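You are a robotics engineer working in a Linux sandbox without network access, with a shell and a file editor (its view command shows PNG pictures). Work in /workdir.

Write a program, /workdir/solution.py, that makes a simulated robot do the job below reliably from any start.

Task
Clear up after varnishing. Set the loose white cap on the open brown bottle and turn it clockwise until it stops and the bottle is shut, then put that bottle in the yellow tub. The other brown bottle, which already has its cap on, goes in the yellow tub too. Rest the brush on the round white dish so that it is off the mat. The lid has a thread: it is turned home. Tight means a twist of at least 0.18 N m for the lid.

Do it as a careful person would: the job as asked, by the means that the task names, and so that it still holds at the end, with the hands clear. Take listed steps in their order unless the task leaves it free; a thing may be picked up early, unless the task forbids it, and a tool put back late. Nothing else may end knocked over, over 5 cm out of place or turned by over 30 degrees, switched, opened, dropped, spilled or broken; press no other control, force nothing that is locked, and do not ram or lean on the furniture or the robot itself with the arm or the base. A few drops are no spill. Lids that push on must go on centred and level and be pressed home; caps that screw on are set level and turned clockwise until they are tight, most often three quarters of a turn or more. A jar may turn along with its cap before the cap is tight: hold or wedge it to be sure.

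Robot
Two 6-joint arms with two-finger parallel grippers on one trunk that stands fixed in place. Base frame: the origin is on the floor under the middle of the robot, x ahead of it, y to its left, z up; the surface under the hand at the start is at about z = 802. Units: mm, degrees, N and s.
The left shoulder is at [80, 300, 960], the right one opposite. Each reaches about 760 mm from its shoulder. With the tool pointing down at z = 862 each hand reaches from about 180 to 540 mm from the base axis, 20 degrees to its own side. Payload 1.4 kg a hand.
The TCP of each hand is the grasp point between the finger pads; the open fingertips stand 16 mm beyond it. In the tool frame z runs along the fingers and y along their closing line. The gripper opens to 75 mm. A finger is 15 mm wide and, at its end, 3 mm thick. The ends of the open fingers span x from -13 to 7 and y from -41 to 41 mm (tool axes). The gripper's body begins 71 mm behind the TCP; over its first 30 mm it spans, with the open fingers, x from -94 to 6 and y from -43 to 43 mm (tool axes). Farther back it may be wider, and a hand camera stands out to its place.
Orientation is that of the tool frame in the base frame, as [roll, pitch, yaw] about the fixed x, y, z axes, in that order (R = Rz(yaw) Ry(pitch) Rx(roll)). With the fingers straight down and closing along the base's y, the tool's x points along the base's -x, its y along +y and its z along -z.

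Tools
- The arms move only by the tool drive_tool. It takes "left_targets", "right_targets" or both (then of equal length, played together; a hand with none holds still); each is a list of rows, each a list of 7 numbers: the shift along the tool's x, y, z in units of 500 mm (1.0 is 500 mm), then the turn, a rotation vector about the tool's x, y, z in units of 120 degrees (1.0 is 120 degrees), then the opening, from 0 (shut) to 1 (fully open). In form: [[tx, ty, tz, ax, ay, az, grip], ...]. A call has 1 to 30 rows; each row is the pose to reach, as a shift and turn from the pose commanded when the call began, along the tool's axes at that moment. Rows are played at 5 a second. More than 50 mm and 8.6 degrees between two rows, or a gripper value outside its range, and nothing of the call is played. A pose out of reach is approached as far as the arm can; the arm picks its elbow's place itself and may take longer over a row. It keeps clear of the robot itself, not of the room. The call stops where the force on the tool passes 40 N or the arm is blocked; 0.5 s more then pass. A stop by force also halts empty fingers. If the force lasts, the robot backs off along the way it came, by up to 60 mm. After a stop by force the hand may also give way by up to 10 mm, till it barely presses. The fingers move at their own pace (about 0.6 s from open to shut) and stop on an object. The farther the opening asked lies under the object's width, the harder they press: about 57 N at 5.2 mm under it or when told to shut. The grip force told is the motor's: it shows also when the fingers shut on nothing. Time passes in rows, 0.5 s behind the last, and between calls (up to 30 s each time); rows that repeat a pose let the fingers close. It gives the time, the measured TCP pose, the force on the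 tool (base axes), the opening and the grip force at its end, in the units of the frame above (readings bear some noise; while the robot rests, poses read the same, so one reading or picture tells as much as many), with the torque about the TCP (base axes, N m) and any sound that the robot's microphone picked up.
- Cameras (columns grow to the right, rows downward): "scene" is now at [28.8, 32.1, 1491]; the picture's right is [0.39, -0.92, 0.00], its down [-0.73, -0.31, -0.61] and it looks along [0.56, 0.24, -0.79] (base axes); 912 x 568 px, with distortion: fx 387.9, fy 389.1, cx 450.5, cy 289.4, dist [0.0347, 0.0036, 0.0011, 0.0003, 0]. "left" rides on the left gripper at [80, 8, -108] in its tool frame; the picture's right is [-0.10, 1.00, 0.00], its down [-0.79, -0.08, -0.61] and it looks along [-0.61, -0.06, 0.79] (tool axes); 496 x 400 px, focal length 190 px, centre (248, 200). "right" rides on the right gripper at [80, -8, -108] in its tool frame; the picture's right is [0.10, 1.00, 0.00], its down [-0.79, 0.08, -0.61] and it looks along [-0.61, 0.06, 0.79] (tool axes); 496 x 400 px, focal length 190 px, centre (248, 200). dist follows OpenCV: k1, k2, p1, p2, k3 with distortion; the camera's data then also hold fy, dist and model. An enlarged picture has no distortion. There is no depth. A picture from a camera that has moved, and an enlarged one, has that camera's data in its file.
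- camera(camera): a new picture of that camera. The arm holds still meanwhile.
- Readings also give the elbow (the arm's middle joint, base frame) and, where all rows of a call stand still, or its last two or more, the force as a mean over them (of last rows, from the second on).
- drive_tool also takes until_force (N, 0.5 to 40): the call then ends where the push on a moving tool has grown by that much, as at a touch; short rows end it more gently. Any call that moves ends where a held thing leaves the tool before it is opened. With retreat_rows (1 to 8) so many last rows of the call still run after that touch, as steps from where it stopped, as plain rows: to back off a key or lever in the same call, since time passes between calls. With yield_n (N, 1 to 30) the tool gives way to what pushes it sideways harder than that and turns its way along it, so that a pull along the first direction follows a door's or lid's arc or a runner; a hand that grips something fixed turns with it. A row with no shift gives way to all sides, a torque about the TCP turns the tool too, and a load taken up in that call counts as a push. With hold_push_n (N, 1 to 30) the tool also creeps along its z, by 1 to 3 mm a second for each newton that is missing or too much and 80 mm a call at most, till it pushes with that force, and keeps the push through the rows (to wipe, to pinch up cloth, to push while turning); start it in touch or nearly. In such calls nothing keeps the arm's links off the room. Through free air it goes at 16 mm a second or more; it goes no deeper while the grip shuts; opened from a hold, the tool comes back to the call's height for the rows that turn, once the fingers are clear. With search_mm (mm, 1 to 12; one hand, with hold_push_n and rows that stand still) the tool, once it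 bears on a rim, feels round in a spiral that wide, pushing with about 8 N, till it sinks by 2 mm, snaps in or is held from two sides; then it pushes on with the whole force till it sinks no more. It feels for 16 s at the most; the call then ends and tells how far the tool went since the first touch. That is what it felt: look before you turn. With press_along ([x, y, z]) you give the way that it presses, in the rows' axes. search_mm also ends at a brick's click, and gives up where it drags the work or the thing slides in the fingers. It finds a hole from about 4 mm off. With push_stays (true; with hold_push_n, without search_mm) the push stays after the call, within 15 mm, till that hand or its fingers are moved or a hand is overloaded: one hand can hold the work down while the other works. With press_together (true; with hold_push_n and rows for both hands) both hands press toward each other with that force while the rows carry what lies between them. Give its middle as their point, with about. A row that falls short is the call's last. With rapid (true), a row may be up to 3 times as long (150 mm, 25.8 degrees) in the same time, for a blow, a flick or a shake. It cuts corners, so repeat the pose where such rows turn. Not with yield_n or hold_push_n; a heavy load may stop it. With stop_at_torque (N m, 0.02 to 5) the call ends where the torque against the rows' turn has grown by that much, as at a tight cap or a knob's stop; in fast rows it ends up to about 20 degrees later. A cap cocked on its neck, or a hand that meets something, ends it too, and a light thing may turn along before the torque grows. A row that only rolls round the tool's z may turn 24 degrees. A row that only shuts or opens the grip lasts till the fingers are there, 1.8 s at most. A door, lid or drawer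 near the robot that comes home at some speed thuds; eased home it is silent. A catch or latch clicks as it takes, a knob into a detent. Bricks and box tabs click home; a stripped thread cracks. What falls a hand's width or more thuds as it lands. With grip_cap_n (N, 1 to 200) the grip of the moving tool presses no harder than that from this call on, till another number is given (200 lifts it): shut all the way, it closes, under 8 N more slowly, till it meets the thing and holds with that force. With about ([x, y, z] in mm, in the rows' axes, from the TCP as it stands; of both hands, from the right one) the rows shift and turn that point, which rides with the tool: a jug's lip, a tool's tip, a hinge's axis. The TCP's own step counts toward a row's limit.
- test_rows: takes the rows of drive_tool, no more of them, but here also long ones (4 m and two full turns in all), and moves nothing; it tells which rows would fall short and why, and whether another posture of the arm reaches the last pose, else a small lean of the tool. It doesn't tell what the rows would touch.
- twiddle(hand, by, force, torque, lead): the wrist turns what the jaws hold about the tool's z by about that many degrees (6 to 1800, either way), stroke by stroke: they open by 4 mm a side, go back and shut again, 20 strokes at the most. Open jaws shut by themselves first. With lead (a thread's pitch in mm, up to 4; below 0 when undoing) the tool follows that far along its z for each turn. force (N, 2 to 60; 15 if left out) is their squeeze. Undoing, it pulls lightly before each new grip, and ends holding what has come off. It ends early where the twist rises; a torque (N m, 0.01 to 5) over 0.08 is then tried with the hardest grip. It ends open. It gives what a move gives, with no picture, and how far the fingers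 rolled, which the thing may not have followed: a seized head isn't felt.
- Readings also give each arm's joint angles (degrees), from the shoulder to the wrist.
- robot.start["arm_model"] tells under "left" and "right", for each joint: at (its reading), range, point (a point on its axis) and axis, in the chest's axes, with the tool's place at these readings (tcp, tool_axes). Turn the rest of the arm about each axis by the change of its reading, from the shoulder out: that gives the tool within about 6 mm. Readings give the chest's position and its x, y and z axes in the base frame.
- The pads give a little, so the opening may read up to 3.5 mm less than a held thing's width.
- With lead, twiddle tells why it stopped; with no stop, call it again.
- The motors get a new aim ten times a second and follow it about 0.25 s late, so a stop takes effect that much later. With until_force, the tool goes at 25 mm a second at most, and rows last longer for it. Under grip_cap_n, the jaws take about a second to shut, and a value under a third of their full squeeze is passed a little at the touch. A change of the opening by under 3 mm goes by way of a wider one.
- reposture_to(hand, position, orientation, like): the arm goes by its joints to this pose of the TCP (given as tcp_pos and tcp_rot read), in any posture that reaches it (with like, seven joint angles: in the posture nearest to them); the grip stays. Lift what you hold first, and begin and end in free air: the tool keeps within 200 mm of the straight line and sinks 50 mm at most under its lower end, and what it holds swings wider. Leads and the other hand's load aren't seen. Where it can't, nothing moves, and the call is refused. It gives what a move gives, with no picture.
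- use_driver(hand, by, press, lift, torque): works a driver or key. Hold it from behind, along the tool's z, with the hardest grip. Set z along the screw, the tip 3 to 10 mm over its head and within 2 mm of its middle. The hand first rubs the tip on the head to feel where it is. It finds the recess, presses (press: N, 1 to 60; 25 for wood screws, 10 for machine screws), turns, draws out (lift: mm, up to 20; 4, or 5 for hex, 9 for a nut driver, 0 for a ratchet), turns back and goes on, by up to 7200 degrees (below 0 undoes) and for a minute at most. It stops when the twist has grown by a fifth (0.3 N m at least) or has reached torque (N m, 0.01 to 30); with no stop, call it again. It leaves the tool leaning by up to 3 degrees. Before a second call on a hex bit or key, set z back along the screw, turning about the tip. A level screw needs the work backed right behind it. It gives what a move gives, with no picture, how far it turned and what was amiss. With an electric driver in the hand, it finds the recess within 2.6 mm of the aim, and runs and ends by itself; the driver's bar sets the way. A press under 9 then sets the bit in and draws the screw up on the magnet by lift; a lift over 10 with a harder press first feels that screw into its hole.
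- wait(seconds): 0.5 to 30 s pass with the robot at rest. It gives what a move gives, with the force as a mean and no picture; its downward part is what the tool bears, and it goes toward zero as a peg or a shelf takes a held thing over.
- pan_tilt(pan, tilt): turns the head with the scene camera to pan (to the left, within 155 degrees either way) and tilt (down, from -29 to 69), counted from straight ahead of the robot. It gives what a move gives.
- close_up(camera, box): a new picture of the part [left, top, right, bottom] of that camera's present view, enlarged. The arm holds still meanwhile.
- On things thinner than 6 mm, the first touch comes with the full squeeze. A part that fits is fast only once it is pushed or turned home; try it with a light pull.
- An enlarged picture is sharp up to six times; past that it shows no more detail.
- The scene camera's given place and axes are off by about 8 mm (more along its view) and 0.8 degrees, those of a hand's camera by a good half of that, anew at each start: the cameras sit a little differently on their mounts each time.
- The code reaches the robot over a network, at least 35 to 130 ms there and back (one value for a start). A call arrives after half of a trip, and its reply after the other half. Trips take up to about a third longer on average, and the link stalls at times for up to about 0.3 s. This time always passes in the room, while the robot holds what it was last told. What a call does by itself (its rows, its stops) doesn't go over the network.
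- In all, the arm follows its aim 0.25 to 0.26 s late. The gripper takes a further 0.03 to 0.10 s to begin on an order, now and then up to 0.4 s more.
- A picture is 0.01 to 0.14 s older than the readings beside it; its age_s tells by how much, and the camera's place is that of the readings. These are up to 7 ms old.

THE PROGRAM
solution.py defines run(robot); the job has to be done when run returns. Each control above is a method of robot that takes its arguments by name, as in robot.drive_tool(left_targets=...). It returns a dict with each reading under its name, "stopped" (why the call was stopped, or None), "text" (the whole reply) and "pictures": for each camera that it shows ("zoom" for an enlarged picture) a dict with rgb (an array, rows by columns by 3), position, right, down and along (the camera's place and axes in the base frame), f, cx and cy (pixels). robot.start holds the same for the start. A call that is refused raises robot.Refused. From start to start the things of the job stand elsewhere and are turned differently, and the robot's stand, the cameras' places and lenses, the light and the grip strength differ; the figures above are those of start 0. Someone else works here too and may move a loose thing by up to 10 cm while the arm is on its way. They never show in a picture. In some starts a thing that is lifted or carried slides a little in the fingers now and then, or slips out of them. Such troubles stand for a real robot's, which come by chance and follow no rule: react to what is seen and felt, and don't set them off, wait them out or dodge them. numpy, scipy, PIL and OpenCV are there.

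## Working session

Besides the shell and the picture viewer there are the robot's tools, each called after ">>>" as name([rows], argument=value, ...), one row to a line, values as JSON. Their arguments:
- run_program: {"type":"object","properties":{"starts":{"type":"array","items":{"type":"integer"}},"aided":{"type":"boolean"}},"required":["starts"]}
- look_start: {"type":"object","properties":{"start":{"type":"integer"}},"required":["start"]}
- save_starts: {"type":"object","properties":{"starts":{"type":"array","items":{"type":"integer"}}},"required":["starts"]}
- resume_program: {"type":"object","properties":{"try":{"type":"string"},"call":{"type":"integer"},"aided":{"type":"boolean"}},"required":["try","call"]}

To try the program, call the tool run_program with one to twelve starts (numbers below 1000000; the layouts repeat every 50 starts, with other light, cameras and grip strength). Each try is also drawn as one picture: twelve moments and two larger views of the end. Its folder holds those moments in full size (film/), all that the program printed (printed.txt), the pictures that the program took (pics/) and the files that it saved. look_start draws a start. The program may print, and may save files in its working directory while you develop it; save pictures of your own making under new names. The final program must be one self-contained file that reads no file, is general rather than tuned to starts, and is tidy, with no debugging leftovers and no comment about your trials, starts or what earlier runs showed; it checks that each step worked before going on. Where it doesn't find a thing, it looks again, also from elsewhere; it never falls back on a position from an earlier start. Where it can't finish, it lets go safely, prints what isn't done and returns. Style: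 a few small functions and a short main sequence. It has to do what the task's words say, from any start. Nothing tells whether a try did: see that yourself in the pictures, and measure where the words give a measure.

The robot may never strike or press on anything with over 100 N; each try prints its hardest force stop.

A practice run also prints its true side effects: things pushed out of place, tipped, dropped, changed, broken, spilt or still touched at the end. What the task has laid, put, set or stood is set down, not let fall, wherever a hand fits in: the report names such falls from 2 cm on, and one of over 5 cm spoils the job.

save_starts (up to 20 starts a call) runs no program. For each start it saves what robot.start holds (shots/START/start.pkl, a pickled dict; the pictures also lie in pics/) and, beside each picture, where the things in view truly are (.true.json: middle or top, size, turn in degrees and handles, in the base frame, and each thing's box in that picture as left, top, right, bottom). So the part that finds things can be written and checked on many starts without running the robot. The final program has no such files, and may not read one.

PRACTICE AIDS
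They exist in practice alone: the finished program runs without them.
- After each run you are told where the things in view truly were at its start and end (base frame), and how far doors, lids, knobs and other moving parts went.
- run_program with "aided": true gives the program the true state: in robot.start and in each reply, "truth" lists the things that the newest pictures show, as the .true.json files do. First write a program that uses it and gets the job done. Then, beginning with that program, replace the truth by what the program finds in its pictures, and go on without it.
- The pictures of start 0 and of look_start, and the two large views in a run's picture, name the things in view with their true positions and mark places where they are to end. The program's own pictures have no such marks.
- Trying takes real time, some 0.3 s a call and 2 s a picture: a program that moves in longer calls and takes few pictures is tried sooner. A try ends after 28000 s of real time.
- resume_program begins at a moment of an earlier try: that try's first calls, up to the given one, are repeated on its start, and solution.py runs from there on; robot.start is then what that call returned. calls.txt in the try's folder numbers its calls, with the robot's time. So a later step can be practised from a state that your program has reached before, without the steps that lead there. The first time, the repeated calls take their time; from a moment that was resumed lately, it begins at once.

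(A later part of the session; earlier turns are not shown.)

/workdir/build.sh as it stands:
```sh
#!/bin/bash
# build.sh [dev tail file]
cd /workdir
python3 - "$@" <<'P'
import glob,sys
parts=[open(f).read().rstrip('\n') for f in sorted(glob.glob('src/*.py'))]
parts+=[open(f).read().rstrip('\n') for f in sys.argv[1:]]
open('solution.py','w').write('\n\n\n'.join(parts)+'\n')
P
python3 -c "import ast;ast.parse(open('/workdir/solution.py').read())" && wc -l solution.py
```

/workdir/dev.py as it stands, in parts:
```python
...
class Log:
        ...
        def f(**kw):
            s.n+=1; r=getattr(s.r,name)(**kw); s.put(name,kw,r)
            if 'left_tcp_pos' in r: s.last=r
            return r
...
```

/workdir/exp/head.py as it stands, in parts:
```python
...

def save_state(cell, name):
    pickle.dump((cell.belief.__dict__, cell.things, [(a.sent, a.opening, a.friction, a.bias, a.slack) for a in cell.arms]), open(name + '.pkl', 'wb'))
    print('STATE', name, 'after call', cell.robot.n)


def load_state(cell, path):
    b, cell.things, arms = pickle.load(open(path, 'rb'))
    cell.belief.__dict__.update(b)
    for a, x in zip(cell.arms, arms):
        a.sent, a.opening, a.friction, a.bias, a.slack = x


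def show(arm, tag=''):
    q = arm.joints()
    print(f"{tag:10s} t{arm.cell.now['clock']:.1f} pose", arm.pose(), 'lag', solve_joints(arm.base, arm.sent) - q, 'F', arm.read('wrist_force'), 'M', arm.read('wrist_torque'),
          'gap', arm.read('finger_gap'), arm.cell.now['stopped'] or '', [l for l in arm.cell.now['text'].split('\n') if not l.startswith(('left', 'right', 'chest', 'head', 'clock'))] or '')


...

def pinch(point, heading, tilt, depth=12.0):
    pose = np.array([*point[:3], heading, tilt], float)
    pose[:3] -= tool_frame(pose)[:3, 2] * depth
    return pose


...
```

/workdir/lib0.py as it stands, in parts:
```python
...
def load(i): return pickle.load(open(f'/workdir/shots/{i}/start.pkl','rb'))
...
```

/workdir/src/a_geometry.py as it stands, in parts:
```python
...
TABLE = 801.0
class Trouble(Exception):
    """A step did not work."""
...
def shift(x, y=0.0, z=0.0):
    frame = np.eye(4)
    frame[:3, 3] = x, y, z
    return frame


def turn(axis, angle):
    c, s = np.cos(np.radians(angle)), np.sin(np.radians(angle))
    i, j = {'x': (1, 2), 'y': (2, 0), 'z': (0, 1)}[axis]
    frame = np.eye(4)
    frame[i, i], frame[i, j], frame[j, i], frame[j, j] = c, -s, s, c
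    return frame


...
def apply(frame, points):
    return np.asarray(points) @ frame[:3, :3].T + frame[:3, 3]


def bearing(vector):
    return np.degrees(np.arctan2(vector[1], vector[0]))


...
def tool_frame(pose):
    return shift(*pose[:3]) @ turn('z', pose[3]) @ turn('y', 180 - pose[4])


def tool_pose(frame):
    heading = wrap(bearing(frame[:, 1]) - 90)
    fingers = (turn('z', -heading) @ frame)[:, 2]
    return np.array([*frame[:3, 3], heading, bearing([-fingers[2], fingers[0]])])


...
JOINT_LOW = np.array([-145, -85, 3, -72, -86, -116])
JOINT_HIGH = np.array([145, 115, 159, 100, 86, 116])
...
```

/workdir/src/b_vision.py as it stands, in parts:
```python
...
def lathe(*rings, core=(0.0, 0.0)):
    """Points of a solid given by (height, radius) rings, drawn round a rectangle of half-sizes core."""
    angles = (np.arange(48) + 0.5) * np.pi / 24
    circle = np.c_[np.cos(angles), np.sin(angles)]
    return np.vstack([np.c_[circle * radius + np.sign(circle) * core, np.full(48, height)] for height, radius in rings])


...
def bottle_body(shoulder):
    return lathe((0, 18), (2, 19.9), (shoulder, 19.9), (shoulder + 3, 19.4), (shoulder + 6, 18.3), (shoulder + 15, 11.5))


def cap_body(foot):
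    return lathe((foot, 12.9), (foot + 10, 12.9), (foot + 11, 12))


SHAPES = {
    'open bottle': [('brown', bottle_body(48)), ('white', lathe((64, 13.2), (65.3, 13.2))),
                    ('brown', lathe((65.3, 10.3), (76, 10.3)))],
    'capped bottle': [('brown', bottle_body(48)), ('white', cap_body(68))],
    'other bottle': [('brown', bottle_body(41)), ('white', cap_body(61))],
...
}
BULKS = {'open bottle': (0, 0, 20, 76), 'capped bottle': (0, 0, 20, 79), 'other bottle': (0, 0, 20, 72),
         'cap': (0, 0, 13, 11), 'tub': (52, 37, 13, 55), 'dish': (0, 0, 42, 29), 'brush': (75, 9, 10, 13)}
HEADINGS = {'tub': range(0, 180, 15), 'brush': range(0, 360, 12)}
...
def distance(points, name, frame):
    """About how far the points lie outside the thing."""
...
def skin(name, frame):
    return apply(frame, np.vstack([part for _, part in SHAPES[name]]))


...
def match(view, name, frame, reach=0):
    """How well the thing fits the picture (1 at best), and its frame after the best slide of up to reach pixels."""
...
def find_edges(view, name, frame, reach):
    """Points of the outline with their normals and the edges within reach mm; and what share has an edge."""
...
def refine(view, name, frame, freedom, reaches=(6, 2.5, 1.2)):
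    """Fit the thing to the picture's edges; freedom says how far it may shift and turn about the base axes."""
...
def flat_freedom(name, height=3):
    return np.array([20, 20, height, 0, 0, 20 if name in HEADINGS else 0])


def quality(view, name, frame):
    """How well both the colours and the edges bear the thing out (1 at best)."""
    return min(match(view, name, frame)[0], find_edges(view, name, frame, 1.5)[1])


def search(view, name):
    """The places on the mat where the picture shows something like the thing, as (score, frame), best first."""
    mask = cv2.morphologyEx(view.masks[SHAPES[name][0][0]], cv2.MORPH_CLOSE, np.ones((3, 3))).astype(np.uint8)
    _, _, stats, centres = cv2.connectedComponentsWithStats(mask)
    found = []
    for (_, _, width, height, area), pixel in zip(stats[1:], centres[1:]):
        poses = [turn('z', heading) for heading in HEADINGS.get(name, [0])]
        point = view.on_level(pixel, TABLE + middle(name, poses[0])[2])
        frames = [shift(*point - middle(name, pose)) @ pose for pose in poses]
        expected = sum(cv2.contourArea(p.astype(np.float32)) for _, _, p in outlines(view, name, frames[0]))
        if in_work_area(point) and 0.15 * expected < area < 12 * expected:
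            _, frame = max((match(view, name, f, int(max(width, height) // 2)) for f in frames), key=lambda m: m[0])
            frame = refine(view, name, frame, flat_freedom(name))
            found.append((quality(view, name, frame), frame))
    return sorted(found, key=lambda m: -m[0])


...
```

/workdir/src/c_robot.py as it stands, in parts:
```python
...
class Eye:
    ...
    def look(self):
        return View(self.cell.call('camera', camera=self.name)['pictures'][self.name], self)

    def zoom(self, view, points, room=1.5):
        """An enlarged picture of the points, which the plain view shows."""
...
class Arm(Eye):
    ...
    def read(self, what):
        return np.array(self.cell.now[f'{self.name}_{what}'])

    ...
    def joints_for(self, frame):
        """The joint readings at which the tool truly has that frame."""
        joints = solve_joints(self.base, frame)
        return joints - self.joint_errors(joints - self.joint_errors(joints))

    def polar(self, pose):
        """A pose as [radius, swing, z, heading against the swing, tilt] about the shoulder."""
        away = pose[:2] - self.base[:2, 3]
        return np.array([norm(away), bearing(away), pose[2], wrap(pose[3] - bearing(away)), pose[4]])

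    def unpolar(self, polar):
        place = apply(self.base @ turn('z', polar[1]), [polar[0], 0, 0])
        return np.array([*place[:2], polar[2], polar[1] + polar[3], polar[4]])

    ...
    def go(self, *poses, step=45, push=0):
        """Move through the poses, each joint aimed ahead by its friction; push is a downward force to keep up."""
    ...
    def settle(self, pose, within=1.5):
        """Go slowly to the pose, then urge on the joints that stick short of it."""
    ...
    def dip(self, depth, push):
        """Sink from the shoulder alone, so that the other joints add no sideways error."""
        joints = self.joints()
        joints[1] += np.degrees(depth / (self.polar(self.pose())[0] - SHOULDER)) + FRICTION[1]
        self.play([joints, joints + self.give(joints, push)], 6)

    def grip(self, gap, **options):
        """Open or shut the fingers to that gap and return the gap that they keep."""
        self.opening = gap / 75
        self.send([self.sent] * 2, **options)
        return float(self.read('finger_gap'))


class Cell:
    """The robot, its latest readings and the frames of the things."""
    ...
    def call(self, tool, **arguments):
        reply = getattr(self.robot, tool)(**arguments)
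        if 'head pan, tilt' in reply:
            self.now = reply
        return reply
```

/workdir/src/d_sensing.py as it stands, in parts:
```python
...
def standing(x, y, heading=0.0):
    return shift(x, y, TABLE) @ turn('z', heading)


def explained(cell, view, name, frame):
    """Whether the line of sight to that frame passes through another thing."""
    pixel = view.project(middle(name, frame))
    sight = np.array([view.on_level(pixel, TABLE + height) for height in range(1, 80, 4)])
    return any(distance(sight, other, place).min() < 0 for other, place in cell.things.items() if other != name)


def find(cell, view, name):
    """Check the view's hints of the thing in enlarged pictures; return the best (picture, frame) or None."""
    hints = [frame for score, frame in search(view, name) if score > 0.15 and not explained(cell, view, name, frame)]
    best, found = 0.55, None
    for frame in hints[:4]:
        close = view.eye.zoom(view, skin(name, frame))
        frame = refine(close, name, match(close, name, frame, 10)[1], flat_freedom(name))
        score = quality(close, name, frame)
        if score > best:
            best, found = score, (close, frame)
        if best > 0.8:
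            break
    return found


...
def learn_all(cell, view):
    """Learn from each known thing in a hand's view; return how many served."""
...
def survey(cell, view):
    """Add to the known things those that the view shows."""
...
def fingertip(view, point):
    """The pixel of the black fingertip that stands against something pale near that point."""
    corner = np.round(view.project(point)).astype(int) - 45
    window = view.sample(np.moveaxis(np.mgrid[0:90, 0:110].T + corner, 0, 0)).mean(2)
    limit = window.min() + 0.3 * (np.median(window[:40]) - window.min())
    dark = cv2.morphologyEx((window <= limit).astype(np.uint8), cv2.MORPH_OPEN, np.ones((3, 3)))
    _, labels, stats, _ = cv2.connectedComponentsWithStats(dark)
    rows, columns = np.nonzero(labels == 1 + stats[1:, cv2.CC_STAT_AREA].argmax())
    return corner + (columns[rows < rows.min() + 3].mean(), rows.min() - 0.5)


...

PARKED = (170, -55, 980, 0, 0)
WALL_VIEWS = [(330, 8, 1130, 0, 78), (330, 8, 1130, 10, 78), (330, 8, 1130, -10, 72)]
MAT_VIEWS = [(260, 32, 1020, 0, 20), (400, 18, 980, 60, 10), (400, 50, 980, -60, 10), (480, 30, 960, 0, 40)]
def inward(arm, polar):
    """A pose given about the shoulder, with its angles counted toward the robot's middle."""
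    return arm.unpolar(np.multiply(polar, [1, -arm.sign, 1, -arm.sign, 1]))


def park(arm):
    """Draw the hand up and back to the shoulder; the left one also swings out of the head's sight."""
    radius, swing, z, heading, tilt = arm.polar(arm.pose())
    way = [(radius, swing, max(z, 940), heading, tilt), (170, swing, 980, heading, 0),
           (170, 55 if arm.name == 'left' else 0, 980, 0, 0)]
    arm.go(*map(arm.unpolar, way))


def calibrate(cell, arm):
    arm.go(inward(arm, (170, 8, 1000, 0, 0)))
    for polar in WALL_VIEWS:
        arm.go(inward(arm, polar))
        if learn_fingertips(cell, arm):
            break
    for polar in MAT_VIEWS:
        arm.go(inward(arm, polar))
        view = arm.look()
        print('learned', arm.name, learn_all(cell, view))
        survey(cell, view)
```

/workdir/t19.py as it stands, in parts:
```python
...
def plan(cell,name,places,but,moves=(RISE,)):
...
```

```bash
cd /workdir && cat > src/e_planning.py <<'E'
# ---------------------------------------------------------------- choosing grips and places

HOMES = {'cap': 'open bottle', 'capped bottle': 'tub', 'other bottle': 'tub', 'brush': 'dish'}
GRIPS = {'cap': [(0, 0.5, 26)], 'capped bottle': [(0, 67, 26)], 'other bottle': [(0, 59, 26)],
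         'brush': [(20, 1, 38), (-62, 1, 22)]}
TILTS = (10, 20, 30, 37, 44, 50, 58, 65, 72)
FINGER_END = (6.5, 0, 16)
EASY_ROOM = np.array([10, 10, 60, 15, 40, 40])
NECK, TUB_FLOOR, DISH_RIM = 76, 4, 29
RISE = shift(0, 0, 65)
FIRST_TURN = [turn('z', -angle) for angle in range(15, 91, 15)]


def hand_points(gap):
    """Points on the fingers, the gripper's body and, last, the camera, in the tool frame."""
    fingers = [(x, side * (gap / 2 + thick), 16 - 87 * back) for back in np.linspace(0, 1, 9) for side in (-1, 1)
               for thick in (0, 3 + 17 * back) for x in np.linspace(7, -8 - 86 * back, 2 + int(6 * back))]
    body = itertools.product(np.linspace(-94, 7, 6), np.linspace(-55, 55, 7), [-75])
    camera = itertools.product((20, 45, 70, 95), (-20, 0, 20), (-100, -125))
    return np.array([*fingers, *body, *camera])


def hold(height, tilt, along=0, heading=0):
    """The frame of a thing in the tool's, if the leaning fingers come down to that height on it."""
    finger_end = shift(along, 0, height) @ turn('z', heading) @ shift(tilt / 8 - 5) @ turn('y', 180 - tilt)
    return shift(*FINGER_END) @ inv(finger_end)


def holding(frame, held):
    """The hand's pose at which the held thing has that frame."""
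    return tool_pose(frame @ inv(held))


def turned(places):
    return [(cost, frame @ turn('z', angle)) for cost, frame in places for angle in range(0, 360, 15)]


def strain(arm, tool):
    """How awkward the tool frame is for the arm: near its limits, twisted, or swung out toward the fixtures."""
    joints = arm.joints_for(tool)
    room = np.minimum(joints - JOINT_LOW, JOINT_HIGH - joints)
    if room.min() < 4:
        return np.inf
    outward = max(arm.sign * joints[0] + 10, 0)
    return np.sum((np.maximum(EASY_ROOM - room, 0) / 25) ** 2) + norm(joints[4:] / 90) ** 2 + (outward / 20) ** 2


def clearance(cell, points, but):
    return min([distance(points, name, frame).min() for name, frame in cell.things.items() if name not in but] + [99])


def crowding(cell, tool, gap, but):
    """How near the hand comes to the things, and its camera to the mat (0 if it is well clear)."""
    points = apply(tool, hand_points(gap))
    room = min(clearance(cell, points, but), points[-24:, 2].min() - TABLE)
    return np.inf if room < 4 else (max(22 - room, 0) / 8) ** 2


def best_place(cell, arm, held, places, gap, but, moves=(RISE,)):
    """Of the (cost, frame) places for a held thing, the one where the hand is best off, also after the moves."""
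    def tools(frame):
        return [frame @ move @ inv(held) for move in (np.eye(4), *moves)]

    ahead = [(cost, frame) for cost, frame in places if abs(arm.polar(holding(frame, held))[3]) < 115]
    rated = [(cost + max(strain(arm, tool) for tool in tools(frame)), frame) for cost, frame in ahead]
    best = np.inf, None
    for cost, frame in sorted(rated, key=lambda place: place[0]):
        if cost >= best[0]:
            break
        cost += max(crowding(cell, tool, gap, but) for tool in tools(frame))
        best = min(best, (cost, frame), key=lambda place: place[0])
    return best


def nearest_arm(cell, frame):
    return min(cell.arms, key=lambda arm: norm(frame[:2, 3] - arm.base[:2, 3]))


def tub_places(cell, name):
    """Places on the tub's floor; those to one side, as the arm comes, leave room for the next bottle."""
    tub, places = cell.things['tub'], []
    approach = turn('z', -bearing(tub[:2, 3] - nearest_arm(cell, tub).base[:2, 3]))
    for cost, long, wide in ((0, 32, 15), (1.5, 38, 23)):
        for x, y in itertools.product((-long, -long / 2, 0, long / 2, long), (-wide, wide)):
            frame = tub @ shift(x, y, TUB_FLOOR)
            room = clearance(cell, apply(frame, [0, 0, 30]), (name, 'tub')) - 20
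            aside = abs(apply(approach, (frame - tub)[:3, 3])[1])
            if room > 3:
                places.append((cost + (max(15 - room, 0) / 8) ** 2 + (45 - aside) / 20, frame))
    return places


def home_places(cell, name):
    if name == 'cap':
        return turned([(0, cell.things['open bottle'] @ shift(0, 0, NECK))])
    if name == 'brush':
        return [(0, frame @ shift(-15)) for _, frame in turned([(0, cell.things['dish'] @ shift(0, 0, DISH_RIM))])]
    return turned(tub_places(cell, name))


def free_places(cell, name):
    """Free places on the mat between where things have stood, best where the next arm can take the thing on."""
    arm = nearest_arm(cell, cell.things[HOMES[name]])
    spots = {tuple(np.round((a + (b - a) * part) / 30) * 30)
             for a, b in itertools.combinations(cell.ground, 2) for part in np.linspace(0, 1, 7)}
    spots = sorted(spots, key=lambda spot: abs(norm(spot - arm.base[:2, 3]) - 490))
    places = []
    for spot in spots:
        room = clearance(cell, np.array([*spot, TABLE + 5]), [name]) - sum(BULKS[name][:3:2])
        if room > 20 and len(places) < 16:
            places.append((abs(norm(spot - arm.base[:2, 3]) - 490) / 50 + max(70 - room, 0) / 20, standing(*spot)))
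    return turned(places)


def best_goal(cell, arm, name, held, width, home):
    """The best (cost, frame) to take the held thing to: where it belongs, or else a free place on the mat."""
    if not home:
        return best_place(cell, arm, held, free_places(cell, name), width + 20, [name])
    moves = [RISE, *FIRST_TURN[1::2]] if name == 'cap' else [RISE]
    return best_place(cell, arm, held, home_places(cell, name), width + 14, [name, HOMES[name]], moves)


def plan_grip(cell, name, arms, starts):
    """The best (arm, held, width, start frame) to take the thing home by, or else to move it on."""
    for home in (True, False):
        plans = []
        for arm, (along, height, width), tilt in itertools.product(arms, GRIPS[name], TILTS):
            for heading in (0, 180) if name in HEADINGS else (0,):
                held = hold(height, tilt, along, heading)
                cost, start = best_place(cell, arm, held, starts, width + 24, [name])
                if cost < np.inf:
                    plans.append((cost + best_goal(cell, arm, name, held, width, home)[0], arm, held, width, start))
        best = min(plans, key=lambda plan: plan[0], default=[np.inf])
        if best[0] < (12 if home else np.inf):
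            return best[1:]
    raise Trouble(f'no hand can get at the {name}')
E
cat > src/f_skills.py <<'E'
# ---------------------------------------------------------------- carrying things

CRUISE = TABLE + 98


def up(pose, height):
    return pose + np.array([0, 0, height, 0, 0])


def aloft(arm, pose):
    """The pose, at the height where the hand and its load pass over everything on the mat."""
    points = hand_points(0) if arm.load is None else np.vstack([hand_points(0), skin(*arm.load)])
    return up(pose, CRUISE - apply(tool_frame(pose), points)[:, 2].min())


def rise(arm):
    pose = arm.pose()
    if pose[2] < aloft(arm, pose)[2] - 8:
        arm.go(aloft(arm, pose), step=25)


def travel(arm, pose):
    rise(arm)
    arm.go(aloft(arm, pose))


def sight(cell, name, arm):
    """Find the thing anew, with the hand's camera or else the head's; return how far it has moved."""
    for eye in (arm, cell.head):
        found = find(cell, eye.look(), name)
        if found:
            moved = np.abs(skin(name, found[1]) - skin(name, cell.things[name])).max()
            print(f'   {eye.name} sees {name} at', found[1][:3, 3], f'moved {moved:.1f} q {quality(found[0], name, found[1]):.2f}')  # DEV
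            cell.things[name] = found[1]
            return moved
    raise Trouble(f'the {name} is not to be seen')


def placed_as(frame, start):
    """The start frame, brought to where the round thing's frame is."""
    return shift(*(frame - start)[:3, 3]) @ start


def close_on(cell, arm, name, frame, width):
    """Shut the fingers on the thing, which has that frame, and note how it sits in the hand."""
    held = inv(arm.frame()) @ frame
    gap = arm.grip(0)
    if not width - 6 < gap < width + 3:
        raise Trouble(f'the fingers missed the {name}')
    held[1, 3] = 0
    arm.load = name, held
    cell.things.pop(name, None)


def pick(cell, name):
    for _ in range(4):
        frame = cell.things[name]
        starts = [(0, frame)] if name in HEADINGS else turned([(0, frame)])
        arm, held, width, start = plan_grip(cell, name, cell.arms, starts)
        clear_way(cell, arm)
        arm.grip(width + 24)
        travel(arm, holding(start, held))
        if sight(cell, name, arm) < 12:
            break
    else:
        raise Trouble(f'the {name} does not stay put')
    start = cell.things[name] if name in HEADINGS else placed_as(cell.things[name], start)
    arm.go(up(holding(start, held), 14), step=25)
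    arm.settle(holding(start, held))
    show(arm, 'at ' + name)  # DEV
    close_on(cell, arm, name, start, width)
    rise(arm)
    show(arm, 'lifted')  # DEV
    return arm


def clear_way(cell, arm):
    for other in cell.arms:
        if other is not arm:
            park(other)


def bring(cell, arm):
    """Carry the load over its home; return the frame to give it there, or None if that is out of reach."""
    name, held = arm.load
    for _ in range(4):
        cost, goal = best_goal(cell, arm, name, held, arm.read('finger_gap'), True)
        if cost > 15:
            return None
        travel(arm, holding(goal, held))
        home = cell.things[HOMES[name]]
        if sight(cell, HOMES[name], arm) < 12:
            return shift(*(cell.things[HOMES[name]] - home)[:3, 3]) @ goal
    raise Trouble(f'the {HOMES[name]} does not stay put')


def set_down(cell, arm, goal):
    name, held = arm.load
    arm.go(up(holding(goal, held), 14), step=20)
    arm.settle(up(holding(goal, held), 3))
    arm.dip(4, 1)
    show(arm, 'set')  # DEV
    cell.things[name] = shift(0, 0, (goal - arm.frame() @ held)[2, 3]) @ arm.frame() @ held
    arm.load = None
    arm.grip(arm.read('finger_gap') + 15)
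    rise(arm)


def set_aside(cell, arm):
    name, held = arm.load
    _, goal = best_goal(cell, arm, name, held, arm.read('finger_gap'), False)
    if goal is None:
        raise Trouble(f'there is no free place for the {name}')
    travel(arm, holding(goal, held))
    set_down(cell, arm, goal)


def fetch(cell, name):
    """Get the thing into a hand over its home, by way of the mat if need be; return the arm and the goal."""
    for _ in range(3):
        arm = next((arm for arm in cell.arms if arm.load), None) or pick(cell, name)
        goal = bring(cell, arm)
        if goal is not None:
            return arm, goal
        set_aside(cell, arm)
    raise Trouble(f'the {name} cannot be brought to the {HOMES[name]}')


def put_away(cell, name):
    set_down(cell, *fetch(cell, name))


# ---------------------------------------------------------------- shutting the bottle

CAP_FOOT = 69
TIGHT = 0.36
PECKS = (0, 0, 1.8, -1.8, 0.9, -0.9, 3.4, -3.4)


def aim_cap(cell, arm):
    """Measure, in one enlarged picture, how the cap sits in the fingers and where the bottle stands."""
    bottle, cap = cell.things['open bottle'], arm.frame() @ arm.load[1]
    close = arm.zoom(arm.look(), np.vstack([skin('open bottle', bottle), skin('cap', cap)]), 1.25)
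    bottle = spot(close, 'open bottle', bottle, 4, flat_freedom('open bottle', 0.2))
    seen = refine(close, 'cap', cap, np.array([2, 2, 0.2, 0, 0, 0]), (3, 1.5, 1))
    print('   aim: bottle', None if bottle is None else (bottle - cell.things['open bottle'])[:3, 3], 'cap', (inv(cap) @ seen)[:3, 3], find_edges(close, 'cap', seen, 1)[1])  # DEV
    if bottle is None:
        raise Trouble('the open bottle is not under the cap')
    cell.things['open bottle'], arm.load = bottle, ('cap', inv(arm.frame()) @ seen)


def seat_cap(cell, arm, goal):
    """Lower the cap lightly till it sinks over the neck; where it meets the rim, lift it and try beside."""
    for offset in PECKS:
        arm.go(up(holding(goal, arm.load[1]), 12), step=15)
        aim_cap(cell, arm)
        goal = placed_as(cell.things['open bottle'] @ shift(0, 0, NECK), goal)
        arm.settle(up(holding(goal @ shift(offset), arm.load[1]), 3), 0.7)
        arm.dip(8.5, 2)
        cap = arm.frame() @ arm.load[1]
        print('   peck', offset, (inv(goal) @ cap)[:3, 3])  # DEV
        if cap[2, 3] < TABLE + NECK - 2.4:
            return placed_as(cap, goal)
    raise Trouble('the cap does not go over the neck')


def start_thread(cell, arm, cap):
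    """Give the seated cap its first turn, and lift the bottle by it."""
    held = arm.load[1]
    arm.go(holding(cap, held), step=10, push=6)
    show(arm, 'pressed')  # DEV
    arm.go(*[holding(cap @ move, held) for move in FIRST_TURN], step=25, push=6)
    show(arm, 'turned')  # DEV
    arm.go(arm.pose(), step=10)
    arm.load = 'capped bottle', held @ shift(0, 0, TABLE - (arm.frame() @ held)[2, 3])
    del cell.things['open bottle']
    rise(arm)
    show(arm, 'hanging')  # DEV


def meeting_place(cell, arm, helper):
    """The bottle's frames, as each of the two hands faces it, where they can both hold it in the air."""
    options = []
    for radius, swing in itertools.product((300, 330), (20, 30, 40, 50)):
        pose = inward(arm, (radius, swing, TABLE + 88, 0, 0))
        frame = shift(*pose[:3]) @ turn('z', pose[3])
        cost, side = best_place(cell, helper, BODY_HOLD, turned([(0, frame)]), 75, [], [shift(-80)])
        options.append((cost + strain(arm, frame @ inv(TURNING_HOLD)) + max(400 - pose[0], 0) / 100, frame, side))
    cost, frame, side = min(options, key=lambda option: option[0])
    if cost == np.inf:
        raise Trouble('there is no room for both hands')
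    return frame, side


BODY_HOLD, TURNING_HOLD = hold(6, 85), hold(CAP_FOOT + 2, 0)


def take_cap(cell, arm, helper, heading, held):
    """Let go of the cap and grip it anew, while the helper holds the bottle."""
    def bottle():
        return placed_as(helper.frame() @ helper.load[1], turn('z', heading))

    arm.load = None
    arm.grip(42)
    arm.go(up(arm.pose(), 16), step=20)
    arm.go(up(holding(bottle(), held), 16), step=40)
    arm.settle(holding(bottle(), held), 1.0)
    close_on(cell, arm, 'capped bottle', bottle(), 26)


def twist(arm):
    """Turn the cap clockwise through one stroke, step by step; return whether it got tight."""
    held = arm.load[1]
    bottle = arm.frame() @ held
    for angle in range(6, 121, 6):
        arm.go(holding(shift(0, 0, -angle / 120) @ bottle @ turn('z', -angle), held))
        show(arm, f'tw{angle}')  # DEV
        if abs(arm.read('wrist_torque')[2]) > TIGHT:
            arm.go(arm.pose())
            return True
    return False


def tighten(cell, arm):
    """Hold the bottle with the other hand and turn the cap till it is tight."""
    helper = cell.arms[1 - cell.arms.index(arm)]
    frame, side = meeting_place(cell, arm, helper)
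    travel(arm, holding(frame, arm.load[1]))
    arm.settle(holding(frame, arm.load[1]))
    helper.grip(75)
    travel(helper, holding(side @ shift(-80), BODY_HOLD))
    helper.go(holding(side @ shift(-80), BODY_HOLD), step=25)
    side = placed_as(arm.frame() @ arm.load[1], side)
    helper.go(holding(side @ shift(-12), BODY_HOLD), step=20)
    helper.settle(holding(side, BODY_HOLD))
    show(helper, 'helper')  # DEV
    close_on(cell, helper, 'capped bottle', side, 40)
    save_state(cell, 'both')  # DEV
    for _ in range(6):
        take_cap(cell, arm, helper, bearing(frame[:, 0]) + 55, TURNING_HOLD)
        if twist(arm):
            break
    else:
        raise Trouble('the cap does not get tight')
    _, held, _, _ = plan_grip(cell, 'capped bottle', [arm], [(0, frame)])
    take_cap(cell, arm, helper, bearing(frame[:, 0]), held)
    helper.load = None
    helper.grip(75)
    helper.go(holding(side @ shift(-80), BODY_HOLD), step=25)
    park(helper)


def shut_bottle(cell):
    arm, goal = fetch(cell, 'cap')
    save_state(cell, 'over')  # DEV
    start_thread(cell, arm, seat_cap(cell, arm, goal))
    save_state(cell, 'hanging')  # DEV
    tighten(cell, arm)
E
python3 - <<'E'
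p='/workdir/src/d_sensing.py'; s=open(p).read()
s=s.replace('''    hints = [frame for score, frame in search(view, name) if score > 0.15 and not explained(cell, view, name, frame)]
    best, found = 0.55, None
    for frame in hints[:4]:
        close = view.eye.zoom(view, skin(name, frame))
        frame = refine(close, name, match(close, name, frame, 10)[1], flat_freedom(name))
''','''    best, found = 0.55, None
    for frame in itertools.islice(hints(cell, view, name), 5):
        close = view.eye.zoom(view, skin(name, frame))
        frame = refine(close, name, match(close, name, frame, 10)[1], flat_freedom(name, 0.3))
''')
s=s.replace('''        if best > 0.8:
''','''        if best > 0.7:
''')
s=s.replace('''def find(cell''','''def hints(cell, view, name):
    """Frames at which the view may show the thing: first where it was, then elsewhere."""
    if name in cell.things:
        frame = spot(view, name, cell.things[name], 10, flat_freedom(name, 0.3))
        if frame is not None:
            yield frame
    for score, frame in search(view, name):
        if score > 0.15 and not explained(cell, view, name, frame):
            yield frame


def find(cell''')
s=s.replace('''    radius, swing, z, heading, tilt = arm.polar(arm.pose())
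    way = [(radius, swing, max(z, 940), heading, tilt), (170, swing, 980, heading, 0),
           (170, 55 if arm.name == 'left' else 0, 980, 0, 0)]
    arm.go(*map(arm.unpolar, way))
''','''    parked = (170, 55 if arm.name == 'left' else 0, 980, 0, 0)
    if norm(arm.pose()[:3] - arm.unpolar(parked)[:3]) > 20:
        rise(arm)
        _, swing, _, heading, _ = arm.polar(arm.pose())
        arm.go(arm.unpolar((170, swing, 980, heading, 0)), arm.unpolar(parked))
''')
s=s.replace("PARKED = (170, -55, 980, 0, 0)\n","")
s=s.replace("np.moveaxis(np.mgrid[0:90, 0:110].T + corner, 0, 0)","np.mgrid[0:90, 0:110].T + corner")
s=s.replace("print('learned', arm.name, learn_all(cell, view))","print('learned', arm.name, learn_all(cell, view))  # DEV")
open(p,'w').write(s)
p='/workdir/src/b_vision.py'; s=open(p).read()
s=s.replace("frame = refine(view, name, frame, flat_freedom(name))\n            found","frame = refine(view, name, frame, flat_freedom(name, 0.3))\n            found")
s=s.replace("""    'capped bottle': [('brown', bottle_body(48)), ('white', cap_body(68))],""","""    'capped bottle': [('brown', bottle_body(48)), ('white', np.vstack([COLLAR, cap_body(69)]))],""")
s=s.replace("""    'open bottle': [('brown', bottle_body(48)), ('white', lathe((64, 13.2), (65.3, 13.2))),
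                    ('brown', lathe((65.3, 10.3), (76, 10.3)))],""","""    'open bottle': [('brown', bottle_body(48)), ('white', COLLAR), ('brown', lathe((65.3, 10.3), (76, 10.3)))],""")
s=s.replace("SHAPES = {","COLLAR = lathe((64, 13.2), (65.3, 13.2))\nSHAPES = {")
s=s.replace("(0, 0, 20, 79)","(0, 0, 20, 80)")
open(p,'w').write(s)
p='/workdir/exp/head.py'; s=open(p).read()
a=s.index('def save_state'); b=s.index('def show')
s=s[:a]+'''def save_state(cell, name):
    pickle.dump((cell.belief.__dict__, cell.things, cell.ground, [(a.sent, a.opening, a.load) for a in cell.arms]), open(name + '.pkl', 'wb'))
    print('STATE', name, 'after call', cell.robot.n)


def load_state(cell, path):
    b, cell.things, cell.ground, arms = pickle.load(open(path, 'rb'))
    cell.belief.__dict__.update(b)
    for a, x in zip(cell.arms, arms):
        a.sent, a.opening, a.load = x


'''+s[b:]
s=s[:s.index('def pinch')]
open(p,'w').write(s)
E
cat > exp/e6.py <<'E'
def run(robot):
    robot = dev.Log(robot)
    cell = Cell(robot)
    for arm in cell.arms:
        cell.call('reposture_to', hand=arm.name, position=arm.read('tcp_pos').tolist(), orientation=arm.read('tcp_rot').tolist())
        park(arm)
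    cell.call('pan_tilt', pan=0, tilt=56)
    survey(cell, cell.head.look())
    for arm in cell.arms[::-1]:
        calibrate(cell, arm)
        park(arm)
        print(cell.belief[arm.name])
    print({k: v[:2, 3] for k, v in cell.things.items()})
    cell.ground = [f[:2, 3] for f in cell.things.values()]
    save_state(cell, 'ready')
    shut_bottle(cell)
    save_state(cell, 'shut')
    for name in ('capped bottle', 'other bottle', 'brush'):
        put_away(cell, name)
        save_state(cell, name[:4])
    for arm in cell.arms:
        park(arm)
    cell.head.look()
E
./build.sh exp/head.py exp/e6.py
```

```text
1155 solution.py
```

>>> run_program(starts=[5], aided=true)

```text
start 5: the program crashed; ended at 265 s after 160 calls; force stops 0; side effects: varnish is still touched; varnish/cap is still touched; picture: runs/015_start5/film.png
truly, at the start (base frame, mm): varnish bottle middle [326.0, -129.0, 839.0], turned -63.0 degrees; yellow parts tub middle [523.0, 69.0, 829.0], turned -88.0 degrees; varnish bottle middle [352.0, 30.0, 835.0], turned -90.0 degrees; glue brush middle [376.0, 226.0, 808.0], turned -137.0 degrees; glue dish middle [576.0, 272.0, 816.0], turned -140.0 degrees; lid middle [472.0, -210.0, 807.0], turned -90.0 degrees; long spacer block middle [570.0, -486.0, 825.0], turned -90.0 degrees; lid middle [352.0, 30.0, 867.0], turned -90.0 degrees; taped riser block middle [602.0, 612.0, 881.0], turned -90.0 degrees; short stop block middle [585.0, 688.0, 980.0], turned -110.0 degrees
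truly, at the end (base frame, mm): varnish bottle middle [364.0, -186.0, 926.0], turned -62.0 degrees; yellow parts tub middle [523.0, 69.0, 829.0], turned -88.0 degrees; varnish bottle middle [352.0, 30.0, 835.0], turned -90.0 degrees; glue brush middle [376.0, 226.0, 808.0], turned -137.0 degrees; glue dish middle [576.0, 272.0, 816.0], turned -140.0 degrees; lid middle [363.0, -186.0, 962.0], turned 64.0 degrees; lid middle [352.0, 30.0, 867.0], turned -90.0 degrees; long spacer block middle [570.0, -486.0, 825.0], turned -90.0 degrees
.55 -0.71  0.46  0.09  0.62] F [-5.3 -1.9 -0.1] M [ 0.12 -0.03  0.13] gap 24.3  
tw60       t255.2 pose [ 370.79 -183.84  974.1    15.04   -0.62] lag [-0.15  0.12 -0.5   0.24  0.38  0.61] F [-7.3 -1.3 -2.6] M [ 0.1  -0.12  0.09] gap 24.3  
tw66       t256.6 pose [ 371.43 -183.49  974.17    9.25   -0.38] lag [-0.32 -0.63 -0.05  0.11  0.18  0.64] F [3.5 3.1 1.6] M [ 0.05 -0.02  0.09] gap 24.3  
tw72       t258.0 pose [ 371.08 -184.06  974.33    3.55   -0.45] lag [-0.28 -0.55  0.11  0.33  0.12  0.98] F [9.3 2.2 1.9] M [ 0.12 -0.01  0.19] gap 24.3  
tw78       t259.5 pose [ 370.44 -185.22  974.39   -2.05   -0.52] lag [-0.22 -0.42 -0.07  0.19  0.24  1.45] F [-0.5  0.1 -0.5] M [ 0.11 -0.11  0.23] gap 24.3  
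tw84       t260.9 pose [ 370.69 -185.47  974.35   -7.65   -0.6 ] lag [-0.31 -0.67  0.27 -0.15  0.08  1.76] F [1.1 1.  0.7] M [ 0.17 -0.13  0.26] gap 24.3  
tw90       t262.5 pose [ 370.94 -185.52  974.31  -12.75   -0.68] lag [-0.4  -0.93  0.63 -0.51 -0.14  2.57] F [3.2 1.  1.9] M [ 0.15 -0.14  0.33] gap 24.3  
tw96       t264.1 pose [ 370.78 -186.18  973.9   -18.35   -0.58] lag [-0.39 -0.89  0.51 -0.36 -0.17  2.97] F [3.  1.4 0.4] M [ 0.18 -0.1   0.39] gap 24.3  
Traceback (most recent call last):
  File "solution.py", line 1148, in run
    shut_bottle(cell)
    ~~~~~~~~~~~^^^^^^
  File "solution.py", line 1098, in shut_bottle
    tighten(cell, arm)
    ~~~~~~~^^^^^^^^^^^
  File "solution.py", line 1085, in tighten
    _, held, _, _ = plan_grip(cell, 'capped bottle', [arm], [(0, frame)])
                    ~~~~~~~~~^^^^^^^^^^^^^^^^^^^^^^^^^^^^^^^^^^^^^^^^^^^^
  File "solution.py", line 834, in plan_grip
    plans.append((cost + best_goal(cell, arm, name, held, width, home)[0], arm, held, width, start))
                         ~~~~~~~~~^^^^^^^^^^^^^^^^^^^^^^^^^^^^^^^^^^^^
  File "solution.py", line 822, in best_goal
    return best_place(cell, arm, held, home_places(cell, name), width + 14, [name, HOMES[name]], moves)
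                                       ~~~~~~~~~~~^^^^^^^^^^^^
  File "solution.py", line 800, in home_places
    return turned(tub_places(cell, name))
                  ~~~~~~~~~~^^^^^^^^^^^^
  File "solution.py", line 783, in tub_places
    tub, places = cell.things['tub'], []
                  ~~~~~~~~~~~^^^^^^^
KeyError: 'tub'
```

```bash
cd /workdir && cut -c1-210 runs/015_start5/printed.txt | head -70
```

```text
learned left 4
learned left 1
learned left 3
learned left 1
[-0.15  0.72 -1.43 -2.09  0.03  0.89  0.09 -0.1  -0.16 -8.76 -1.56  5.68 -0.37 -0.24  0.06]
learned right 4
learned right 4
learned right 4
learned right 1
[-0.23  0.06 -0.58 -1.19 -0.55  0.13  0.14 -0.04  0.23  4.84  2.31  3.55  0.02 -0.16  0.04]
{'open bottle': array([ 334.61, -126.67]), 'other bottle': array([361.23,  32.89]), 'dish': array([586.84, 275.49]), 'brush': array([388.4 , 232.31]), 'cap': array([ 480.06, -207.72])}
STATE ready after call 51
   right sees cap at [ 479.04 -207.8   800.98] moved 1.0 q 0.83
   settled 0 [-0.2   0.28  1.31  0.05  0.06]
at cap     t100.8 pose [ 478.71 -207.55  819.67   15.05   10.06] lag [ 0.19  0.84  0.33 -0.37  0.07  0.08] F [-0.2  0.1  1.5] M [-0.04  0.04  0.07] gap 49.9  
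lifted     t104.8 pose [ 477.66 -208.87  915.09   14.95    9.45] lag [ 0.02 -0.92 -0.51  0.26 -0.11  0.05] F [ 1.2  0.2 -1.4] M [-0.01 -0.04  0.04] gap 24.1  
   right sees open bottle at [ 332.29 -123.14  800.97] moved 3.5 q 0.86
STATE over after call 62
   aim: bottle [ 0.09 -0.35  0.02] cap [ 2.64 -0.24  0.03] 0.5625
   settled 0 [-0.15 -0.22  0.69 -0.19 -0.05]
   peck 0 [-0.46  0.21 -0.95]
   aim: bottle [ 0.99 -1.22  0.05] cap [-0.32 -0.06 -0.01] 0.5208333333333334
   settled 4 [-0.45 -0.44  0.34  0.11 -0.05]
   peck 0 [-0.49  1.23 -1.17]
   aim: bottle [-0.18  0.56  0.  ] cap [ 0.22  0.25 -0.  ] 0.6041666666666666
   settled 4 [-0.43 -0.05 -0.79  0.02 -0.15]
   peck 1.8 [-0.13  1.04 -5.38]
pressed    t136.1 pose [ 330.61 -127.6   889.9    74.99    9.52] lag [-0.27  0.36  1.57 -0.93 -0.78 -0.14] F [2.4 1.3 6.2] M [-0.01  0.03  0.  ] gap 24.1  
turned     t146.6 pose [ 325.81 -128.05  889.73  -14.6     9.73] lag [-0.14  0.97  0.47 -0.76 -0.03  0.85] F [-1.6 -1.3  4. ] M [-0.01  0.    0.05] gap 24.1  
hanging    t150.8 pose [ 325.65 -130.31  985.47  -14.66    9.62] lag [-0.12 -0.45 -0.75  0.46 -0.36 -0.22] F [-0.9 -0.6 -2.7] M [ 0.   -0.08  0.02] gap 24.1  
STATE hanging after call 90
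   settled 0 [ 0.15 -0.61 -0.61 -0.12 -0.09]
   settled 11 [-1.32  2.81 33.25 -0.11 -1.13]
helper     t183.7 pose [ 359.69 -181.14  935.41  -25.11   83.87] lag [-0.01  7.62  1.43 -8.75 -0.12  0.12] F [-0.1 -0.4  1.4] M [ 0.05 -0.01 -0.01] gap 74.9  
STATE both after call 111
   settled 0 [ 0.15 -0.28  0.42 -0.37  0.02]
tw6        t196.8 pose [ 368.24 -185.13  974.87   69.33    0.17] lag [-0.09  0.48 -0.17 -0.27  0.41  0.96] F [-3.7 -1.4  0. ] M [0.04 0.06 0.11] gap 24.4  
tw12       t198.2 pose [ 368.48 -184.97  974.74   63.13    0.2 ] lag [-0.08  0.53 -0.23 -0.12  0.41  0.77] F [0.4 0.9 0.7] M [-0.07 -0.01  0.08] gap 24.4  
tw18       t199.7 pose [ 368.4  -185.    974.8    57.53    0.03] lag [-0.27  0.66 -0.41  0.07  0.16  0.98] F [-3.9 -1.3 -0.4] M [0.07 0.01 0.09] gap 24.4  
tw24       t201.1 pose [ 368.85 -184.44  974.57   51.04   -0.06] lag [-0.32  0.47 -0.18 -0.01 -0.03  0.43] F [-4.1 -1.9  0.2] M [ 0.1  -0.03  0.08] gap 24.4  
tw30       t202.5 pose [ 369.01 -184.59  974.26   44.94   -0.06] lag [-0.19  0.4  -0.14 -0.12  0.13  0.47] F [-3.7 -1.7  0.5] M [ 0.04 -0.11  0.08] gap 24.4  
tw36       t203.9 pose [ 369.25 -184.84  974.18   38.94    0.13] lag [-0.19  0.66 -0.47  0.18  0.23  0.46] F [-2.4 -1.1  0.4] M [0.02 0.02 0.11] gap 24.4  
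tw42       t205.3 pose [ 369.41 -184.99  974.07   33.14   -0.09] lag [-0.17  0.47 -0.24  0.22  0.33  0.68] F [-4.7 -0.7  0.5] M [-0.02 -0.08  0.07] gap 24.4  
tw48       t206.8 pose [ 369.35 -185.14  974.5    27.14   -0.02] lag [-0.25  0.13 -0.34  0.19  0.17  0.61] F [-3.6 -1.5 -0.2] M [ 0.04 -0.04  0.11] gap 24.4  
tw54       t208.2 pose [ 369.62 -185.29  974.31   21.24   -0.16] lag [-0.19  0.29 -0.16  0.16  0.14  0.77] F [-5.2 -1.2 -0.3] M [ 0.04 -0.15  0.09] gap 24.4  
tw60       t209.6 pose [ 369.35 -185.55  974.3    15.14    0.18] lag [-0.27 -0.37 -0.04  0.41  0.06  0.59] F [-0.6 -0.3  0.4] M [0.16 0.06 0.08] gap 24.4  
tw66       t211.0 pose [ 369.93 -185.61  974.11    9.14   -0.18] lag [-0.15  0.51 -0.23  0.33 -0.03  0.71] F [-4.6 -1.4 -0.4] M [ 0.04 -0.17  0.04] gap 24.4  
tw72       t212.4 pose [ 370.38 -185.87  974.17    3.25   -0.15] lag [-0.18 -0.84  0.59  0.08  0.13  0.79] F [7.7 3.  3. ] M [ 0.01 -0.11  0.1 ] gap 24.4  
tw78       t213.9 pose [ 370.21 -185.74  974.09   -2.75    0.16] lag [-0.2  -0.44  0.08  0.51  0.02  0.76] F [9.  2.2 2.3] M [0.05 0.07 0.1 ] gap 24.4  
tw84       t215.3 pose [ 370.18 -186.09  974.12   -8.85   -0.23] lag [-0.16 -0.79  0.52  0.37 -0.04  0.71] F [3.  1.4 0.2] M [ 0.07 -0.06  0.08] gap 24.4  
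tw90       t216.7 pose [ 370.8  -185.64  974.04  -14.76    0.17] lag [-0.34 -0.64  0.38  0.34 -0.18  0.63] F [3.2 1.1 1.5] M [0.08 0.03 0.11] gap 24.4  
tw96       t218.2 pose [ 370.77 -185.89  973.99  -20.65   -0.13] lag [-0.32 -0.96  0.78  0.33 -0.36  0.74] F [4.5 0.5 0.5] M [ 0.07 -0.15  0.09] gap 24.4  
tw102      t219.8 pose [ 371.28 -185.98  974.17  -26.95    0.05] lag [-0.15 -0.58  0.34  0.4  -0.1   0.61] F [7.9 3.3 2.2] M [-0.02  0.01  0.02] gap 24.4  
tw108      t221.2 pose [ 370.93 -186.22  973.94  -32.86   -0.06] lag [-0.22 -0.77  0.54  0.44 -0.27  0.64] F [4.4 0.5 1.4] M [ 0.05 -0.1   0.1 ] gap 24.4  
tw114      t222.6 pose [ 371.06 -186.47  973.88  -39.16    0.01] lag [-0.18 -0.62  0.36  0.52 -0.3   0.38] F [5.3 1.5 0.2] M [ 0.04 -0.05  0.12] gap 24.4  
tw120      t224.0 pose [ 370.8  -186.33  973.7   -45.05   -0.32] lag [-0.1  -0.69  0.36  0.52 -0.02  0.57] F [3.6 1.2 1.6] M [-0.06 -0.08  0.11] gap 24.4  
   settled 1 [ 0.01  0.7   1.04 -0.07  0.12]
tw6        t242.3 pose [ 370.03 -183.22  975.14   68.93   -0.13] lag [-0.14  0.49 -0.22 -0.    0.15  0.51] F [-3.6 -2.6 -1.8] M [ 0.18 -0.04  0.09] gap 24.3  
tw12       t243.7 pose [ 370.16 -182.74  974.78   62.93   -0.29] lag [-0.26  0.42 -0.2  -0.07 -0.08  0.38] F [-4.7 -2.   0.5] M [ 0.1  -0.06  0.06] gap 24.3  
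tw18       t245.1 pose [ 370.11 -182.68  974.56   57.13   -0.17] lag [-0.22  0.56 -0.39  0.09 -0.01  0.63] F [-3.7 -1.5  0.6] M [ 0.1  -0.07  0.11] gap 24.3  
tw24       t246.5 pose [ 370.14 -182.52  974.54   50.93   -0.26] lag [-0.35  0.65 -0.52  0.33 -0.    0.3 ] F [ 0.  -0.7  0.7] M [ 0.2  -0.01  0.1 ] gap 24.3  
tw30       t248.0 pose [ 370.12 -183.27  974.31   45.03   -0.35] lag [-0.12  0.56 -0.44  0.13  0.1   0.64] F [-8.3 -3.6 -0.5] M [ 0.07 -0.24  0.05] gap 24.3  
tw36       t249.4 pose [ 370.36 -183.52  974.21   39.44   -0.36] lag [-0.25  0.71 -0.66  0.26  0.11  0.91] F [-4.9 -2.4  1. ] M [ 0.14 -0.11  0.07] gap 24.3  
tw42       t250.8 pose [ 370.93 -183.37  973.9    33.23   -0.58] lag [-0.15  0.37 -0.27  0.08  0.24  0.8 ] F [0.6 0.9 0.5] M [ 0.06 -0.09  0.02] gap 24.3  
tw48       t252.3 pose [ 370.87 -183.32  974.04   27.04   -0.42] lag [-0.27 -0.34 -0.56  0.04  0.07  0.49] F [-0.3 -0.2  0. ] M [0.18 0.02 0.12] gap 24.3  
tw54       t253.7 pose [ 370.73 -183.48  973.67   21.14   -0.46] lag [-0.24  0.55 -0.71  0.46  0.09  0.62] F [-5.3 -1.9 -0.1] M [ 0.12 -0.03  0.13] gap 24.3  
tw60       t255.2 pose [ 370.79 -183.84  974.1    15.04   -0.62] lag [-0.15  0.12 -0.5   0.24  0.38  0.61] F [-7.3 -1.3 -2.6] M [ 0.1  -0.12  0.09] gap 24.3  
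tw66       t256.6 pose [ 371.43 -183.49  974.17    9.25   -0.38] lag [-0.32 -0.63 -0.05  0.11  0.18  0.64] F [3.5 3.1 1.6] M [ 0.05 -0.02  0.09] gap 24.3  
tw72       t258.0 pose [ 371.08 -184.06  974.33    3.55   -0.45] lag [-0.28 -0.55  0.11  0.33  0.12  0.98] F [9.3 2.2 1.9] M [ 0.12 -0.01  0.19] gap 24.3  
tw78       t259.5 pose [ 370.44 -185.22  974.39   -2.05   -0.52] lag [-0.22 -0.42 -0.07  0.19  0.24  1.45] F [-0.5  0.1 -0.5] M [ 0.11 -0.11  0.23] gap 24.3  
```

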